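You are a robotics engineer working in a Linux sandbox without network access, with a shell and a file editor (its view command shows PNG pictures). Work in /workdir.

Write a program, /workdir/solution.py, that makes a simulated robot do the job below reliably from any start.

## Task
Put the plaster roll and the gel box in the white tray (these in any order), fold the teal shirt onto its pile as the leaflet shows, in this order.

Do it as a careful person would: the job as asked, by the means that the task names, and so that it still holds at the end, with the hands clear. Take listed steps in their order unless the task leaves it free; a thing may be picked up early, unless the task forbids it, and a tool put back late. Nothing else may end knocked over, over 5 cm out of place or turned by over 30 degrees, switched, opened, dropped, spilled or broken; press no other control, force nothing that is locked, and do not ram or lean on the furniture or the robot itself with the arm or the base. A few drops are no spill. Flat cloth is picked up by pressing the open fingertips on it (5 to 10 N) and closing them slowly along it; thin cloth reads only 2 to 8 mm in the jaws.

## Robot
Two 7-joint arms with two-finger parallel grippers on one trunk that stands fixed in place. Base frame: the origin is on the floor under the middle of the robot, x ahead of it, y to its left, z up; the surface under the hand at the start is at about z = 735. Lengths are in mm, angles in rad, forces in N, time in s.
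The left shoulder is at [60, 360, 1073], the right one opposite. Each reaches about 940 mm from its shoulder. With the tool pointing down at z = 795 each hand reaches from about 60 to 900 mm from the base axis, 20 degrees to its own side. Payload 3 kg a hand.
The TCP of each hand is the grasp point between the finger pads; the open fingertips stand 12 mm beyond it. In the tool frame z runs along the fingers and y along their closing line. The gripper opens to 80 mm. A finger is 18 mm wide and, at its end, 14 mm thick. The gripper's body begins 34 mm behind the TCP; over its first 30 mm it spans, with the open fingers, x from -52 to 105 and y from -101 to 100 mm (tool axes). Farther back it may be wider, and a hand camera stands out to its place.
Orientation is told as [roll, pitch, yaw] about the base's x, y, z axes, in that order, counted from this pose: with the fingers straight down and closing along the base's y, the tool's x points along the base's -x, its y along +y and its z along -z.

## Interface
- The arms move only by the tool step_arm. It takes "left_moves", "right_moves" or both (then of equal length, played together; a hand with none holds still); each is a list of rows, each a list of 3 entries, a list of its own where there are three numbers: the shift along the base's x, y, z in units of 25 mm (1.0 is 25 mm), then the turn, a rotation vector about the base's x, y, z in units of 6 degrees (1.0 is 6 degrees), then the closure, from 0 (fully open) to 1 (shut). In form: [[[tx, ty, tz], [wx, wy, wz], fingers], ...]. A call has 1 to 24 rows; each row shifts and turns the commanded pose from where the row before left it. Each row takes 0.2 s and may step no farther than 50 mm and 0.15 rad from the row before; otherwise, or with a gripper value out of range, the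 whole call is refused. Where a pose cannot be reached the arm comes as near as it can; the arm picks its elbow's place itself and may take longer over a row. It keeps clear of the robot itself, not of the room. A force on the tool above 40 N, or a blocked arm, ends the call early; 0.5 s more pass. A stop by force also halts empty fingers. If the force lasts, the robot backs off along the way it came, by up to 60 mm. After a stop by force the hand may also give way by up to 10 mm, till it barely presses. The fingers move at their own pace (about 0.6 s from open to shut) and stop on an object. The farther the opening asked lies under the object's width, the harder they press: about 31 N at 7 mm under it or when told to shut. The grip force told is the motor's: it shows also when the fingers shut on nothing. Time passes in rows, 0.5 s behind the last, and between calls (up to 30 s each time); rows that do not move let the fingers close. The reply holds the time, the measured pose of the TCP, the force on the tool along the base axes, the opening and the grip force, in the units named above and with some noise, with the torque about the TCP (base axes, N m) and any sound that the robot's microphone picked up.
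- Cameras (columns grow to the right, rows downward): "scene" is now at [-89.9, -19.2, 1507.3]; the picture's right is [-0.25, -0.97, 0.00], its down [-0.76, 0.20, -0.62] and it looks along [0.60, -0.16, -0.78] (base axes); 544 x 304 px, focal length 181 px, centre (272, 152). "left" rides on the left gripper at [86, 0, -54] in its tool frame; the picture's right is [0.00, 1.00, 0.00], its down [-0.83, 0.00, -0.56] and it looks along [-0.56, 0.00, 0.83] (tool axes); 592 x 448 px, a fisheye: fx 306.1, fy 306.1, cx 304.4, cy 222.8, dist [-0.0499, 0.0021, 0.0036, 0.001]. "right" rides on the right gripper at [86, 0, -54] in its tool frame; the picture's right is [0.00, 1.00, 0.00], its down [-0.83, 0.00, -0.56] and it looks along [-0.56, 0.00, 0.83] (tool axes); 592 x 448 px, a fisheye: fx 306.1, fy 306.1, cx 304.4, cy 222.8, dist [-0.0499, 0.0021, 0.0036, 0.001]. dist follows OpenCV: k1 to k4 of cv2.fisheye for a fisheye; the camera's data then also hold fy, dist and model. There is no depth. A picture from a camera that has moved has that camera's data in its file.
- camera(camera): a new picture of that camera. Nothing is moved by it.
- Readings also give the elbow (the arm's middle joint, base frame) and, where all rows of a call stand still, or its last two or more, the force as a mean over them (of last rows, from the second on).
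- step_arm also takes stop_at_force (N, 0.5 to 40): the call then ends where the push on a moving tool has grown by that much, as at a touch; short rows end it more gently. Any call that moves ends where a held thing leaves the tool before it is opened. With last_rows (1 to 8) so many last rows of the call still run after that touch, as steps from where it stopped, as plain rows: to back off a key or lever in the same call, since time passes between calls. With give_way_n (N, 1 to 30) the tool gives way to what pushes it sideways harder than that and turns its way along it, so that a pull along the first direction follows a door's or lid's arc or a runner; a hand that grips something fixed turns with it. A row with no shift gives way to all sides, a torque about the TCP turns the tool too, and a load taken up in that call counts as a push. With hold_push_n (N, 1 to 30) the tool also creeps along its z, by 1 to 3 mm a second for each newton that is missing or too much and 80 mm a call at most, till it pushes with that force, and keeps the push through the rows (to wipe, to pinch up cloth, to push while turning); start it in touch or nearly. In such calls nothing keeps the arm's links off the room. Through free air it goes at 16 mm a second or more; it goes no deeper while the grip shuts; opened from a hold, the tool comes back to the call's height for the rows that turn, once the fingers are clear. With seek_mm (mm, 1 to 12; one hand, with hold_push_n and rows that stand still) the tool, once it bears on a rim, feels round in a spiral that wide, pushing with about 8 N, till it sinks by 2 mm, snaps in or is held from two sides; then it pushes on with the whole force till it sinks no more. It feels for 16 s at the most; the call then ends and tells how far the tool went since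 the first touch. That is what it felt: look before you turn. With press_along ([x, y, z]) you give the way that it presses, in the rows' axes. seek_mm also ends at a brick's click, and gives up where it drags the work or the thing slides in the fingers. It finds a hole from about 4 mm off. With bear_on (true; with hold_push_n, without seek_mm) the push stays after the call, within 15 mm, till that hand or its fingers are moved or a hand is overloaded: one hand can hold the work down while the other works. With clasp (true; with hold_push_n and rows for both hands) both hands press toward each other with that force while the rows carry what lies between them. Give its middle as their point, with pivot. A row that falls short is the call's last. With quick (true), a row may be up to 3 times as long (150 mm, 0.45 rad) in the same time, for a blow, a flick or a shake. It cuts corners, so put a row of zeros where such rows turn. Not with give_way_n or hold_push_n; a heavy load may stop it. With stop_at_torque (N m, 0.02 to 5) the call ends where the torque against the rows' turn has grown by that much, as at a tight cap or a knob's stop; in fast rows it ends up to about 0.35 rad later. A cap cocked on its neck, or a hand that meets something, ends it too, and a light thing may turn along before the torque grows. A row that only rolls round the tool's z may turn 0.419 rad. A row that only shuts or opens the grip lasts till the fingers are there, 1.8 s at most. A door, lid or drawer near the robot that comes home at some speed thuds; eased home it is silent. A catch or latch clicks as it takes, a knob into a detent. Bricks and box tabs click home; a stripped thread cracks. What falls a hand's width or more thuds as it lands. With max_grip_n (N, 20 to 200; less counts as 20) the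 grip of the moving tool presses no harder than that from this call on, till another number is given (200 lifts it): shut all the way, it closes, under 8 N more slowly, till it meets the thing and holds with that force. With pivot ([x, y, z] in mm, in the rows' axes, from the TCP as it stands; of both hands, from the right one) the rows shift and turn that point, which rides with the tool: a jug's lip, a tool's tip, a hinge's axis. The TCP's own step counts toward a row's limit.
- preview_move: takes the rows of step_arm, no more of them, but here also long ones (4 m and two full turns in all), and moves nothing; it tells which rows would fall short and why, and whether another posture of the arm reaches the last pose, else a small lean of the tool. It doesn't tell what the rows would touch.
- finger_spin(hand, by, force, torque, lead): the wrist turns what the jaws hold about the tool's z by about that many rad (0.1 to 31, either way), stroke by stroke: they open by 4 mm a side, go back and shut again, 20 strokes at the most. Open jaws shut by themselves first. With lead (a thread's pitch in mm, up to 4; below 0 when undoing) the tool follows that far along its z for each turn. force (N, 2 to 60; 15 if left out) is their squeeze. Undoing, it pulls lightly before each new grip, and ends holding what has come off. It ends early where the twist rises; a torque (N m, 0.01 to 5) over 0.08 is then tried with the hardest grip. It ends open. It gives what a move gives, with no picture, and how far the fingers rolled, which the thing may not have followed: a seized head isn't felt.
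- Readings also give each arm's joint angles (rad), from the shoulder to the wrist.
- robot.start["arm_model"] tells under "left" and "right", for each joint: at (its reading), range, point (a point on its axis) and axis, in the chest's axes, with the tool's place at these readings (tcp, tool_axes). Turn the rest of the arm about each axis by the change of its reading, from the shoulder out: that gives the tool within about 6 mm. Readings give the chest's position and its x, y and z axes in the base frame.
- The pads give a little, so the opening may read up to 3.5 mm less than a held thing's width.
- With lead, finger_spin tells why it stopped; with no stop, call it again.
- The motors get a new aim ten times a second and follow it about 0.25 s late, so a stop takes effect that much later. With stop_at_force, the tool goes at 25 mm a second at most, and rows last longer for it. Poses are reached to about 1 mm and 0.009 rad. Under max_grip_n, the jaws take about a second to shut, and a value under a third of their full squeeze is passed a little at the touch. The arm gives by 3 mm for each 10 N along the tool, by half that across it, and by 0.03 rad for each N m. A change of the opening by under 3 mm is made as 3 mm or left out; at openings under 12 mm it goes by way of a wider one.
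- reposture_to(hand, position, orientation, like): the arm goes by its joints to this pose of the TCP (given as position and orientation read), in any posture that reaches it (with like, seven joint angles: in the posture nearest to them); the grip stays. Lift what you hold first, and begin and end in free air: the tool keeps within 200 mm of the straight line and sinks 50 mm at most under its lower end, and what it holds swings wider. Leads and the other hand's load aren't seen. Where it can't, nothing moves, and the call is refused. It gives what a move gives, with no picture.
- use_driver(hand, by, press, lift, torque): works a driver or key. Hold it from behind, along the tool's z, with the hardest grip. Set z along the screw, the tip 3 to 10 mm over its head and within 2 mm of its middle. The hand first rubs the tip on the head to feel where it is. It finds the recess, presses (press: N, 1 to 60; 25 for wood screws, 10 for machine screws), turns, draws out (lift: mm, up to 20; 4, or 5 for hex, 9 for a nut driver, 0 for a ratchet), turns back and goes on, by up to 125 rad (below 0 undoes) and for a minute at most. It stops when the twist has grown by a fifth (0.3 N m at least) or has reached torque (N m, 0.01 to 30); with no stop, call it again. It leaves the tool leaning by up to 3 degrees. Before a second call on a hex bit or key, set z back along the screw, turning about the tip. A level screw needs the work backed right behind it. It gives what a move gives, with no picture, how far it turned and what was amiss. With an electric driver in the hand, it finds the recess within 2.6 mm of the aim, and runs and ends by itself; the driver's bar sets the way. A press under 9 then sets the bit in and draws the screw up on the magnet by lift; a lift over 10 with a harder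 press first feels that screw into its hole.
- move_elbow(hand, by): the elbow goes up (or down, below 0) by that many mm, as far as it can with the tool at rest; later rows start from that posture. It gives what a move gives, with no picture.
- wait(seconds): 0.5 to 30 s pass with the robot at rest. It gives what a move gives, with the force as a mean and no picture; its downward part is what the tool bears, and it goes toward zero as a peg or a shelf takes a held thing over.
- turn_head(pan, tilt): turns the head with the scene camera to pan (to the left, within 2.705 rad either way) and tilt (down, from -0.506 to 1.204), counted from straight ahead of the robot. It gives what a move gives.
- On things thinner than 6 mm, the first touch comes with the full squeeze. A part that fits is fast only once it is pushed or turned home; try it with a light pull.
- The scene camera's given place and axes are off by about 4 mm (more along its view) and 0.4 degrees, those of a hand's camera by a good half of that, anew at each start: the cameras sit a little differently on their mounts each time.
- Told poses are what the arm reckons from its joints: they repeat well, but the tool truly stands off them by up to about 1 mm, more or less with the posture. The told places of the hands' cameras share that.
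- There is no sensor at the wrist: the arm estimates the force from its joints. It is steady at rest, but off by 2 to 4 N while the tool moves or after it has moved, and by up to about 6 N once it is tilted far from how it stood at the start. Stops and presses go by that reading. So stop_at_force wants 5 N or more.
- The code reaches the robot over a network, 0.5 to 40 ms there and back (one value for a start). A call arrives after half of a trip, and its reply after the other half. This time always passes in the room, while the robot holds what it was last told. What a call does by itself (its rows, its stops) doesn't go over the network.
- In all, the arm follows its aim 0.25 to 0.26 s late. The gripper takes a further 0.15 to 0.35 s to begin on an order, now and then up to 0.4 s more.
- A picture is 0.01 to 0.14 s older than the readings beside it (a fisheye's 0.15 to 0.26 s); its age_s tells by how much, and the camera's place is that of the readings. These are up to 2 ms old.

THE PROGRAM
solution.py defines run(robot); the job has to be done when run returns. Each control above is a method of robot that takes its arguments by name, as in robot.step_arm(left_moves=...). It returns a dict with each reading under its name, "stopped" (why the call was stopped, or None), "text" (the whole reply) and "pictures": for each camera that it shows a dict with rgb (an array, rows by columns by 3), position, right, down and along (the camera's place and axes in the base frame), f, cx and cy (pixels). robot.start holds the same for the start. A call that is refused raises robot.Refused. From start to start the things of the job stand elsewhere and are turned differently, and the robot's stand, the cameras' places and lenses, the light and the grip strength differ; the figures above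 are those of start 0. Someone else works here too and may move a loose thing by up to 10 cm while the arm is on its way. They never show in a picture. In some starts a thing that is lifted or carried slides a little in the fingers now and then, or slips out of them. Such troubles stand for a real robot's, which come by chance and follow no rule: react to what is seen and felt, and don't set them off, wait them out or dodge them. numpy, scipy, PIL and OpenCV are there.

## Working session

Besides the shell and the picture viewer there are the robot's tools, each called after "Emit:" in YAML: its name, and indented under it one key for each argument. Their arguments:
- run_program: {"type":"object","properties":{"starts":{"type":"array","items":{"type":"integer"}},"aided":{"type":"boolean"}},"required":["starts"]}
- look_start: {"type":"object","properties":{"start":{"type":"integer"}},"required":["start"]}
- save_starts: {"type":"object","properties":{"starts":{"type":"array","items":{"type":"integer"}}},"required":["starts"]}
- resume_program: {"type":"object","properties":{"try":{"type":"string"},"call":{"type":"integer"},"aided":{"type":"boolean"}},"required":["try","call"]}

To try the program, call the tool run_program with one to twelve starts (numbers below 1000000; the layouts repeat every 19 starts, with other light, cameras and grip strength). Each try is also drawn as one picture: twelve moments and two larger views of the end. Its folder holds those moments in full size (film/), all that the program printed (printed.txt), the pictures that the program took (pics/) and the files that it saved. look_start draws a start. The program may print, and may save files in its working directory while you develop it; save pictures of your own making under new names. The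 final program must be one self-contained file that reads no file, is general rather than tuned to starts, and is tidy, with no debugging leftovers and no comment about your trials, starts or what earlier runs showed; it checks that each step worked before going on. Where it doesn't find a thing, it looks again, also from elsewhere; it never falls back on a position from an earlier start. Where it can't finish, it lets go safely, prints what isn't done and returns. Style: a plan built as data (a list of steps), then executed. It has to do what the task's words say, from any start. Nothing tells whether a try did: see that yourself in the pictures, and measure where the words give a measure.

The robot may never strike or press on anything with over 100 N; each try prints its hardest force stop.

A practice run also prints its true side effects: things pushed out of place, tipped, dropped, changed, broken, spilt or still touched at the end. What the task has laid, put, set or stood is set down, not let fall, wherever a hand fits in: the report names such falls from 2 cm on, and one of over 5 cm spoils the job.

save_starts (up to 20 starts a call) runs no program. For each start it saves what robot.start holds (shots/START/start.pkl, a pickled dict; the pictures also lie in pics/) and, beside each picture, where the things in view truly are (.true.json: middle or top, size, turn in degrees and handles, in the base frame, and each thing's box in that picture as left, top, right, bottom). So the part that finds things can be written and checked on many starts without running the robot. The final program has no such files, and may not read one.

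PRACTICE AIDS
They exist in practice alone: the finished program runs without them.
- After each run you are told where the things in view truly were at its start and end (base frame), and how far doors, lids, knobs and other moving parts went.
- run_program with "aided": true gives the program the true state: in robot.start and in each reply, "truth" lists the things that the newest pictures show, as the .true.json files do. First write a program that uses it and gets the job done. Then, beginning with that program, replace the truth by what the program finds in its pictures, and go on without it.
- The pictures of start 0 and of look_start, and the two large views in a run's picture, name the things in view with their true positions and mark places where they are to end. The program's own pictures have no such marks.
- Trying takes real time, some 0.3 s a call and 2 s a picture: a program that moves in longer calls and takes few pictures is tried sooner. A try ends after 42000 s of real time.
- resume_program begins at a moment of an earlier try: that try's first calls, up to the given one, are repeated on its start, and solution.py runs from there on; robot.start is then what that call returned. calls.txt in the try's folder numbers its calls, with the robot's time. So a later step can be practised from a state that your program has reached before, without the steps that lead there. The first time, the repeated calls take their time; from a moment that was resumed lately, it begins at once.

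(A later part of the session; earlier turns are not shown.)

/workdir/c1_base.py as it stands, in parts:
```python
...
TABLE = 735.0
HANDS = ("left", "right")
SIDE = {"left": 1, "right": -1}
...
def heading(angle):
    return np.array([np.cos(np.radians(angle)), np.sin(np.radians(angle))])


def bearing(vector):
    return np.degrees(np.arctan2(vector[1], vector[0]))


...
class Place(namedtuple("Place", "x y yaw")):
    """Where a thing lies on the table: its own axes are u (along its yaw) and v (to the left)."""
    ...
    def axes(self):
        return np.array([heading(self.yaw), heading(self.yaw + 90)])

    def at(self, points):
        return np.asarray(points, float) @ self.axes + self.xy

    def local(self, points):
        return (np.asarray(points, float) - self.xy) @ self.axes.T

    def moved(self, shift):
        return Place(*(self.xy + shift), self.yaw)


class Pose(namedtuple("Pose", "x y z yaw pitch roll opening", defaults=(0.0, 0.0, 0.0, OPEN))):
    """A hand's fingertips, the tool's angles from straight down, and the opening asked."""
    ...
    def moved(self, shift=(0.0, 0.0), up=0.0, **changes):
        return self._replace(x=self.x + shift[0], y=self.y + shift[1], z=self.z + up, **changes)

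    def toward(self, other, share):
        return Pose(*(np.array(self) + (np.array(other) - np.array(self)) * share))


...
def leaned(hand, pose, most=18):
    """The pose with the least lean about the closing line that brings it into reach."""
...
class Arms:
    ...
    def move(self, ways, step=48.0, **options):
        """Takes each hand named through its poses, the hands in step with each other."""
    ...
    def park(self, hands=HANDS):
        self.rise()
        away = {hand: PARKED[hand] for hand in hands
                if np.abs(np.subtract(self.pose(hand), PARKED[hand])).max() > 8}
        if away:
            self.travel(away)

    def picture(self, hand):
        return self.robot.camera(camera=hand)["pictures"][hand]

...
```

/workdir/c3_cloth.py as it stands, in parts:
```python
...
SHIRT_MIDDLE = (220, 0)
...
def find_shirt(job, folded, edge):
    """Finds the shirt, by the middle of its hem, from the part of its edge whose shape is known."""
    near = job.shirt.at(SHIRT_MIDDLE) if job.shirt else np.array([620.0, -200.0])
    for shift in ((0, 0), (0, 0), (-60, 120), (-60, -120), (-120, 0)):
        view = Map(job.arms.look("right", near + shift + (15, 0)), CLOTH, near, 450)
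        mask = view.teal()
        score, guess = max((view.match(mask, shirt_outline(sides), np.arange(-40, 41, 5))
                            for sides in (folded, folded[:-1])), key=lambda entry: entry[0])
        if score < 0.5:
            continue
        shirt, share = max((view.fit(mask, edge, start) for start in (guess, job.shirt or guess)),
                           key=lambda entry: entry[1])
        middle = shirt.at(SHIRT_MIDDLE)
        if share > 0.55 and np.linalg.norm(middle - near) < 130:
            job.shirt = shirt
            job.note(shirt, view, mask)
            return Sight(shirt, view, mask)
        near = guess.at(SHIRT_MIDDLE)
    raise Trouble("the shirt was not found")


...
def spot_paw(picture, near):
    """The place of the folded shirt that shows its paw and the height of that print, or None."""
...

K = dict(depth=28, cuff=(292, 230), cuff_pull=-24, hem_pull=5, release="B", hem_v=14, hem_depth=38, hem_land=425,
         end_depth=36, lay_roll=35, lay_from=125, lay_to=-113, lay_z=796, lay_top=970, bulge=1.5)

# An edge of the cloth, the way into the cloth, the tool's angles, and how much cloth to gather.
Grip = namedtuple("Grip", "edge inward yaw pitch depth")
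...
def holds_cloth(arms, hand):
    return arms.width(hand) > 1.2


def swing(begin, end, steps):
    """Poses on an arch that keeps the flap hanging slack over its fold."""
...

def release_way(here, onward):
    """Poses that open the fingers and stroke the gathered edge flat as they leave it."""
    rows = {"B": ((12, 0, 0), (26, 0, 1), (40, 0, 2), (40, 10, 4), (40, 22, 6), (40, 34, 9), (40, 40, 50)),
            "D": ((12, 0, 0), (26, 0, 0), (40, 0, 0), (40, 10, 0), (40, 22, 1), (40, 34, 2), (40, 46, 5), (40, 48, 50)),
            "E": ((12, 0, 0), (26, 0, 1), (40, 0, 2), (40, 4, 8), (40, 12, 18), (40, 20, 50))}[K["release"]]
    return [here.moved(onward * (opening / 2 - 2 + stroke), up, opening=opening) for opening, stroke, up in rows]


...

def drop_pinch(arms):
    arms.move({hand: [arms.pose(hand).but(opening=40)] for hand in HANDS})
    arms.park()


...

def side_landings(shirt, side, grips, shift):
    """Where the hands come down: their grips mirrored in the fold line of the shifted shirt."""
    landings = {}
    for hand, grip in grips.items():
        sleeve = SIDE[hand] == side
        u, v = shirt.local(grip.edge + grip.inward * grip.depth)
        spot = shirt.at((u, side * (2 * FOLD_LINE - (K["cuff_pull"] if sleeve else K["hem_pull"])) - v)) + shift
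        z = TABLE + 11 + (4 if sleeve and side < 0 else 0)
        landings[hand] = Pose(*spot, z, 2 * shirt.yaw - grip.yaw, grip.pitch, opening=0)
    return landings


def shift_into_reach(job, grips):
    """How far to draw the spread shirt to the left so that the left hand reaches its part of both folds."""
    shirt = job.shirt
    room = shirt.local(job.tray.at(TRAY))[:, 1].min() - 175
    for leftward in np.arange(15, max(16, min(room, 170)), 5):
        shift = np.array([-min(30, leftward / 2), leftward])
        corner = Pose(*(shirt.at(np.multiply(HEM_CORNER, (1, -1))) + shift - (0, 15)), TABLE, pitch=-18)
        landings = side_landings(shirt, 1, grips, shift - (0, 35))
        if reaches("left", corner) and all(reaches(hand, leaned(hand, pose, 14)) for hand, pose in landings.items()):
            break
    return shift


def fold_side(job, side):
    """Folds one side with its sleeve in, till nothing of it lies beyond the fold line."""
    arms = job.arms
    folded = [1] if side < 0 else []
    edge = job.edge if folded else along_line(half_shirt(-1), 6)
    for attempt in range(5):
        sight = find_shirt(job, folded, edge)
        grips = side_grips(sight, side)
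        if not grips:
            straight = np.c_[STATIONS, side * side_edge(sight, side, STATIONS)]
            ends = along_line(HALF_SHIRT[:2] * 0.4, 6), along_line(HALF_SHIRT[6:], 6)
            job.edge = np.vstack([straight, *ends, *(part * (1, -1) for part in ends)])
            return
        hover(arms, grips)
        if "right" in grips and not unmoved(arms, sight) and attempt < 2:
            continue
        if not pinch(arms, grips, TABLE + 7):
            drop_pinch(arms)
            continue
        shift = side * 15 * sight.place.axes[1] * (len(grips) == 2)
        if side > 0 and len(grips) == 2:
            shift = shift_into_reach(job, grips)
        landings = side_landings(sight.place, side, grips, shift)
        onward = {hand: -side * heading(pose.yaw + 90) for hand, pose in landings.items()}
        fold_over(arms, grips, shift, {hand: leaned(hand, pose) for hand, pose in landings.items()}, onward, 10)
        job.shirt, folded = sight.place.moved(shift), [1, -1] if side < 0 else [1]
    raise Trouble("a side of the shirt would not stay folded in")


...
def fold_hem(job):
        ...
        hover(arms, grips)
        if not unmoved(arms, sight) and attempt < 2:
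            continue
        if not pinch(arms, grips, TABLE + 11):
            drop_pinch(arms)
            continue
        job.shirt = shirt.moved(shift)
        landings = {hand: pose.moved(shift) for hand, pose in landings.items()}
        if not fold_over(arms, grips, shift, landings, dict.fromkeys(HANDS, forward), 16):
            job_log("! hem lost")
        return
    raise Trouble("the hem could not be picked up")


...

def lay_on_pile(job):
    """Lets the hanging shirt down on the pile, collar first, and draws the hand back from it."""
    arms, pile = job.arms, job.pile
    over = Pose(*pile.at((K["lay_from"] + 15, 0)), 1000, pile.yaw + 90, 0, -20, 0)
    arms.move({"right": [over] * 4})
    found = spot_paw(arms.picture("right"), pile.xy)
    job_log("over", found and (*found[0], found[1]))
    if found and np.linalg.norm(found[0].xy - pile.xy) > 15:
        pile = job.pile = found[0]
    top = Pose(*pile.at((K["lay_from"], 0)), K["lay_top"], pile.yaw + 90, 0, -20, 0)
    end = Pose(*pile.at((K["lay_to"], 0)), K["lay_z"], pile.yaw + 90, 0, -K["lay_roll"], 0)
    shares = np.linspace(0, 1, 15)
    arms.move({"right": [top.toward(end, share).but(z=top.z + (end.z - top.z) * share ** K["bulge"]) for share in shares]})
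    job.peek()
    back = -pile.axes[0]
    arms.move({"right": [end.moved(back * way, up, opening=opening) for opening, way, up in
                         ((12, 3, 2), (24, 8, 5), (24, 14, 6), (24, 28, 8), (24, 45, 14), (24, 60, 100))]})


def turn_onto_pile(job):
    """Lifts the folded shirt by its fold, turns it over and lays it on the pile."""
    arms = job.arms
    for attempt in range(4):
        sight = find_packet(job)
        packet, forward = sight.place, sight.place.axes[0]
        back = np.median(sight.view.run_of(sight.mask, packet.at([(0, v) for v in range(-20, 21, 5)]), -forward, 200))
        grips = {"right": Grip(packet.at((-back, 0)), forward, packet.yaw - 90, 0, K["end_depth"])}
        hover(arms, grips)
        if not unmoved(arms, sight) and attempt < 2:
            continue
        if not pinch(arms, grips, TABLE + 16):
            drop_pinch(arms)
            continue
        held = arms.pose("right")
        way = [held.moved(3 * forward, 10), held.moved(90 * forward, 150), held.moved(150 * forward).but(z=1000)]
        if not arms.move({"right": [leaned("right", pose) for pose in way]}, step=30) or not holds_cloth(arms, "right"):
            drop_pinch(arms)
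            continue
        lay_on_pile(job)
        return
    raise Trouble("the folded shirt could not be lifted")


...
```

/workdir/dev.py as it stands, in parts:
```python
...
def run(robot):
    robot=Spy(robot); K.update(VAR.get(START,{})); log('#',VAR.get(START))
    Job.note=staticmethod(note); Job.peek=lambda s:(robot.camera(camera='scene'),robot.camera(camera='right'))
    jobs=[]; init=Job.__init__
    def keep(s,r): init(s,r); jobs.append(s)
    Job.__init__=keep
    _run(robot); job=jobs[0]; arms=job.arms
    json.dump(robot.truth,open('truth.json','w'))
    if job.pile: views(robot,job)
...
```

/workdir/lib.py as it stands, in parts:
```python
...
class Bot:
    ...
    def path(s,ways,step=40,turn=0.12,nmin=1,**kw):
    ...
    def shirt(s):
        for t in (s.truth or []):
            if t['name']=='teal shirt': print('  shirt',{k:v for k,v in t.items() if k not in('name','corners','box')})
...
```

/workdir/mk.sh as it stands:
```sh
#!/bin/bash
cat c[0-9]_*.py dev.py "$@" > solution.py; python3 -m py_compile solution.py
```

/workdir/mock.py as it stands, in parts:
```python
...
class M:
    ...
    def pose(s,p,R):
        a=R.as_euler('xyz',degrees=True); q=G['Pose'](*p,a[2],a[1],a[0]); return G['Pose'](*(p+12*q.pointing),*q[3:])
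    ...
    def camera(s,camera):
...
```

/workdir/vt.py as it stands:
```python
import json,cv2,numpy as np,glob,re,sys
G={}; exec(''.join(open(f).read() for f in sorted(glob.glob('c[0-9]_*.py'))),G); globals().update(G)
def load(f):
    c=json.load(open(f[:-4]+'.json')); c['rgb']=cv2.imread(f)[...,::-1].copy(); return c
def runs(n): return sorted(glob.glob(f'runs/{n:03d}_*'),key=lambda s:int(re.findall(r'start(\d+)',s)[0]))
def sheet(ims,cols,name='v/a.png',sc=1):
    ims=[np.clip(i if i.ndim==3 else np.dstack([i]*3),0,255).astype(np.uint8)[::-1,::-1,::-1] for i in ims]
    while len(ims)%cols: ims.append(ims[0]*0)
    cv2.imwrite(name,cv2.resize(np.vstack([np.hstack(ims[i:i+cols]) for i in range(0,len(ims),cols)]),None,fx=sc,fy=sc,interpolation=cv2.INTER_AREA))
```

View /workdir/v/a.png

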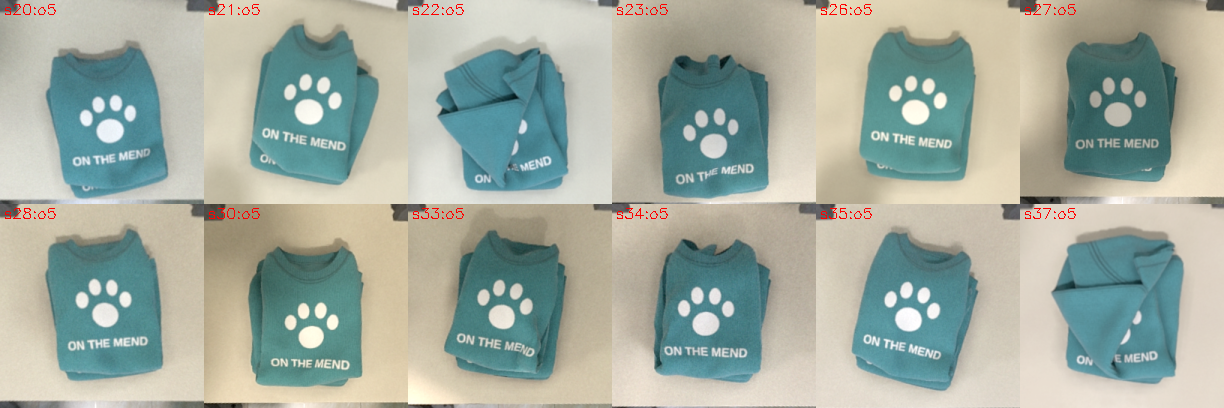

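```bash
cd /workdir && grep -hE "^(over|pile)" runs/010_*/log.txt | cut -c1-70 | paste - - | head -10
python3 - <<'E'
import re
s=open('c3_cloth.py').read()
def rep(a,b):
    global s
    assert s.count(a)==1,(s.count(a),a); s=s.replace(a,b)
rep('''        if share > 0.55 and np.linalg.norm(middle - near) < 130:
''','''        agreed = score > 0.7 and np.linalg.norm(middle - guess.at(SHIRT_MIDDLE)) < 25
        if (share > 0.55 or agreed) and np.linalg.norm(middle - near) < 130:
''')
a=s.index('K = dict('); b=s.index('# An edge of the cloth')
s=s[:a]+'''K = dict(depth=28, cuff=(299, 234), hem=84, top=86, hem_v=14, hem_depth=38, hem_land=425, end_depth=42,
         way=((114, 960, 20), (-55, 808, 37), (-98, 790, 40)))

'''+s[b:]
a=s.index('def release_way'); b=s.index('def drop_pinch')
s=s[:a]+'''# Letting go of a gathered edge: the opening, how far it has been stroked flat, and the lift.
SIDE_RELEASE = ((12, 0, 0), (26, 0, 1), (40, 0, 2), (40, 10, 4), (40, 22, 6), (40, 34, 9), (40, 40, 50))
HEM_RELEASE = ((12, 0, 0), (26, 0, 0), (40, 0, 0), (40, 10, 0), (40, 22, 1), (40, 34, 2), (40, 46, 5), (40, 48, 50))


def release(arms, onward, rows):
    """Opens the fingers and strokes the gathered edges flat as the hands leave them."""
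    arms.move({hand: [leaned(hand, arms.pose(hand).moved(way * (opening / 2 - 2 + stroke), up, opening=opening))
                      for opening, stroke, up in rows] for hand, way in onward.items()})
    arms.move({hand: [arms.pose(hand).moved((0, 40 * SIDE[hand]), 90)] for hand in onward})
    arms.park()


def fold_over(arms, grips, shift, landings, steps):
    """Draws the pinched shirt along by the shift and swings the pinched edge over to the landings."""
    ways = {}
    for hand, grip in grips.items():
        held = arms.pose(hand).moved(3 * grip.inward, 6)
        drawn = leaned(hand, held.moved(shift))
        drag = [held.toward(drawn, share) for share in np.linspace(0, 1, 2 + int(np.linalg.norm(shift) / 30))]
        ways[hand] = drag + [leaned(hand, pose) for pose in swing(drawn, landings[hand], steps)]
    for _ in range(3):
        if arms.move(ways):
            break
        job_log("! swing cut")
        offs = sum(np.linalg.norm(np.array(way)[:, :3] - arms.pose(hand)[:3], axis=1) for hand, way in ways.items())
        ways = {hand: way[min(offs.argmin() + 1, len(way) - 1):] for hand, way in ways.items()}
    return all(holds_cloth(arms, hand) for hand in grips)


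'''+s[b:]
a=s.index('def side_landings'); b=s.index('def shift_into_reach')
s=s[:a]+'''def side_landings(shirt, side, grips, shift):
    """Where the hands come down: their grips mirrored in the fold line of the shifted shirt."""
    crease = Place(*shirt.at((0, side * (K["hem"] - 4))), shirt.yaw + side * bearing((350, K["top"] - K["hem"])))
    landings = {}
    for hand, grip in grips.items():
        u, v = crease.local(grip.edge + grip.inward * grip.depth)
        sleeve = SIDE[hand] == side
        slack = {1: 34, -1: 24}[side] if sleeve else 0
        z = TABLE + 11 + (4 if sleeve and side < 0 else 0)
        landings[hand] = Pose(*(crease.at((u, side * slack - v)) + shift), z, 2 * shirt.yaw - grip.yaw, grip.pitch, opening=0)
    return landings


'''+s[b:]
rep("shift = np.array([-min(30, leftward / 2), leftward])","shift = np.array([-min(10, leftward / 8), leftward])")
rep('''        onward = {hand: -side * heading(pose.yaw + 90) for hand, pose in landings.items()}
        fold_over(arms, grips, shift, {hand: leaned(hand, pose) for hand, pose in landings.items()}, onward, 10)
''','''        fold_over(arms, grips, shift, {hand: leaned(hand, pose) for hand, pose in landings.items()}, 10)
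        release(arms, {hand: -side * heading(pose.yaw + 90) for hand, pose in landings.items()}, SIDE_RELEASE)
''')
rep('''        if not fold_over(arms, grips, shift, landings, dict.fromkeys(HANDS, forward), 16):
            job_log("! hem lost")
''','''        if not fold_over(arms, grips, shift, landings, 16):
            job_log("! hem lost")
        release(arms, dict.fromkeys(HANDS, forward), HEM_RELEASE)
''')
a=s.index('def lay_on_pile'); b=s.index('def turn_onto_pile')
s=s[:a]+'''def lay_on_pile(job):
    """Lets the hanging shirt down on the pile, collar first, and draws the hand back from it."""
    arms, pile = job.arms, job.pile
    u, _, roll = K["way"][0]
    over = Pose(*pile.at((max(u, 135), 0)), 1000, pile.yaw - 90, 0, roll, 0)
    arms.move({"right": [over] * 4})
    found = spot_paw(arms.picture("right"), pile.xy)
    job_log("over", found and (*found[0], found[1]))
    if found and np.linalg.norm(found[0].xy - pile.xy) > 15:
        pile = job.pile = found[0]
    way = [Pose(*pile.at((u, 0)), z, pile.yaw - 90, 0, roll, 0) for u, z, roll in K["way"]]
    arms.move({"right": way}, step=22)
    job.peek()
    back = -pile.axes[0]
    arms.move({"right": [way[-1].moved(back * away, up, opening=opening) for opening, away, up in
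                         ((12, 2, 2), (24, 5, 5), (24, 12, 6), (24, 26, 8), (24, 45, 14), (24, 50, 100))]})
    arms.move({"right": [arms.pose("right").moved(-100 * back, 70, roll=0)]})


'''+s[b:]
rep("forward, packet.yaw - 90, 0, K","forward, packet.yaw + 90, 0, K")
open('c3_cloth.py','w').write(s)
d=open('dev.py').read()
d=d.replace("Job.peek=lambda s:(robot.camera(camera='scene'),robot.camera(camera='right'))","Job.peek=lambda s:robot.camera(camera='right')")
open('dev.py','w').write(d)
E
cat > e.py <<'E'
P1=((114,960,20),(-55,808,37),(-98,790,40))
P2=((155,1000,15),(150,950,15),(100,945,20),(-55,812,37),(-98,790,40))
VAR={}
for k,(h,t,d,w) in zip((58,59,60,61,62,63,64,65,66,67,69,72),
  [(h,t,d,w) for (h,t) in ((74,88),(85,85),(88,79)) for d,w in ((42,P1),(42,P2),(58,P1),(58,P2))]):
    VAR[k]=dict(hem=h,top=t,end_depth=d,way=w)
E
./mk.sh e.py; python3 mock.py 58 59 60 61 62 63 64 65 66 67 69 72 73 74
```

```text
pile [556.2, -719.5, 13.1] 763.6	over [556.0, -719.7, 13.2, 764.0]
pile [526.7, -563.3, -10.3] 768.6	over [530.8, -562.1, -10.1, 770.6]
pile [639.9, -601.6, -27.6] 765.2	over [640.2, -601.5, -27.4, 766.2]
pile [575.6, -550.8, 3.3] 769.1	over [582.0, -553.3, 3.6, 769.6]
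pile [500.0, -580.9, -4.9] 769.1	over [501.4, -581.6, -4.0, 768.3]
pile [554.6, -590.9, -5.1] 762.5	over [552.5, -585.7, -4.5, 765.9]
pile [537.4, -657.6, 13.9] 762.2	over [536.2, -653.8, 14.2, 762.9]
pile [617.8, -596.8, -7.8] 764.9	over [621.0, -595.6, -7.5, 765.1]
58 152s 4 26 [[-10, 165], [0, -15], [-120, 0]] {0: 59, 1: 31, 2: 61, 3: 108} 
59 149s 4 26 [[-2, 20], [0, -15], [-70, 0]] {0: 75, 1: 49, 2: 80, 3: 107} 
60 153s 4 26 [[-10, 125], [0, -15], [-140, 0]] {0: 61, 1: 26, 2: 24, 3: 107} 
61 150s 4 25 [[-10, 125], [0, -15], [-90, 0]] {0: 77, 1: 46, 2: 62, 3: 108} 
62 150s 4 26 [[-10, 130], [0, -15], [-140, 0]] {0: 61, 1: 27, 2: 15, 3: 107} 
63 151s 4 26 [[-10, 130], [0, -15], [-140, 0]] {0: 61, 1: 27, 2: 15, 3: 107} 
64 148s 4 26 [[-2, 15], [0, -15], [-80, 0]] {0: 75, 1: 47, 2: 71, 3: 107} 
65 149s 4 26 [[-10, 105], [0, -15], [-80, 0]] {0: 77, 1: 49, 2: 72, 3: 108} 
66 151s 4 26 [[-10, 165], [0, -15], [-120, 0]] {0: 59, 1: 31, 2: 49, 3: 108} {(1, 'l'): [744, -91, 748, 31, -18, 0]}
67 147s 4 25 [[-10, 115], [0, -15], [-90, 0]] {0: 77, 1: 44, 2: 49, 3: 108} 
69 150s 4 26 [[-10, 110], [0, -15], [-70, 0]] {0: 77, 1: 50, 2: 66, 3: 108} 
72 150s 4 26 [[-9, 70], [0, -15], [-90, 0]] {0: 75, 1: 45, 2: 48, 3: 107} 
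73 153s 4 26 [[-10, 130], [0, -15], [-90, 0]] {0: 66, 1: 44, 2: 69, 3: 108} 
74 149s 4 26 [[-10, 135], [0, -15], [-90, 0]] {0: 66, 1: 45, 2: 70, 3: 108} 
```

```bash
cd /workdir && cat clr.py; for dx in 20 30; do sed "s/-min(10, leftward \/ 8)/-min($dx, leftward \/ 4)/" c3_cloth.py > /tmp/c3; cat c1_*.py c2_*.py /tmp/c3 c4_*.py dev.py e.py > solution.py; python3 mock.py 58 60 62 66; done
```

```text
from vt import *
def links(hand,p):
    S=np.array([60,360*SIDE[hand],1073.]); z=p.pointing; F=p.tcp-207*z; b=S-F; a=b-z*(b@z); W=F+88*a/np.linalg.norm(a)
    d=W-S; L=np.linalg.norm(d); e=d/L; x=(326.6**2-392.8**2+L*L)/2/L; h=np.sqrt(max(326.6**2-x*x,0)); up=np.array([0,0,1.])-e*e[2]; up/=np.linalg.norm(up)
    E=S+e*x+up*h; seg=lambda a,b:[a+(b-a)*t for t in np.linspace(0,1,12)]
    y=p.turn.apply([0,1,0]); xx=p.turn.apply([-1,0,0])
    return [(q,55) for q in seg(E,W)+seg(W,F)+seg(F-z*30,p.tcp-110*z)]+[(q,35) for q in seg(p.tcp-70*z-70*y,p.tcp-70*z+70*y)]+[(p.tcp-64*z+86*xx,25)]
def gap(l,r): return round(min(np.linalg.norm(a-b)-ra-rb for a,ra in links('left',l) for b,rb in links('right',r)))
if __name__=='__main__':
  print('s22 landing (met)',gap(Pose(750,-125,750,-31,-18),Pose(474,-65,750)),'s20 (blocked)',gap(Pose(705,-185,750,-31,-18),Pose(424,-120,750)))
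  print('s23 landing ok',gap(Pose(712,-190,746,-31,-18),Pose(428,-115,746)),'s20 right pinch ok',gap(Pose(424,-309,738),Pose(702,-373,738,-31)),'hem ok',gap(Pose(666,-60,750,-90,-14),Pose(660,-202,750,90,-14)))
  for hem,yc in((450,-90),(450,-65),(400,-150),(400,-125),(350,-190)):
    for pit in(0,-10,-18):
        print(hem,yc,pit,'landing',gap(leaned('left',Pose(hem+295,yc-30,750,-31)),Pose(hem+22,yc+20,750,0,pit)),'right pinch',gap(Pose(hem+22,yc-168,738,0,pit),Pose(hem+298,yc-235,738,-31)),'hover',gap(Pose(hem+22,yc-153,800,0,pit),Pose(hem+298,yc-220,800,-31)), 'cuff hand pitched +10',gap(Pose(hem+22,yc-168,738,0,pit),Pose(hem+298,yc-235,738,-31,-12)))
58 152s 4 26 [[-20, 165], [0, -15], [-110, 0]] {0: 59, 1: 35, 2: 66, 3: 108} 
60 153s 4 26 [[-20, 125], [0, -15], [-130, 0]] {0: 61, 1: 30, 2: 33, 3: 107} 
62 150s 4 26 [[-20, 130], [0, -15], [-130, 0]] {0: 61, 1: 31, 2: 24, 3: 107} 
66 151s 4 26 [[-20, 165], [0, -15], [-110, 0]] {0: 59, 1: 35, 2: 54, 3: 108} {(1, 'l'): [744, -91, 748, 31, -18, 0]}
58 152s 4 26 [[-30, 165], [0, -15], [-100, 0]] {0: 59, 1: 39, 2: 71, 3: 108} 
60 152s 4 26 [[-30, 125], [0, -15], [-120, 0]] {0: 61, 1: 34, 2: 41, 3: 107} 
62 150s 4 26 [[-30, 130], [0, -15], [-120, 0]] {0: 61, 1: 36, 2: 33, 3: 107} 
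66 150s 4 26 [[-30, 165], [0, -15], [-100, 0]] {0: 59, 1: 39, 2: 57, 3: 108} {(1, 'l'): [744, -91, 748, 31, -18, 0]}
```

```bash
cd /workdir && sed -i "s/-min(10, leftward \/ 8)/-min(20, leftward \/ 6)/" c3_cloth.py && ./mk.sh e.py && python3 mock.py 58 59
```

```text
58 152s 4 26 [[-20, 165], [0, -15], [-110, 0]] {0: 59, 1: 35, 2: 66, 3: 108} 
59 149s 4 26 [[-3, 20], [0, -15], [-70, 0]] {0: 75, 1: 49, 2: 80, 3: 107} 
```

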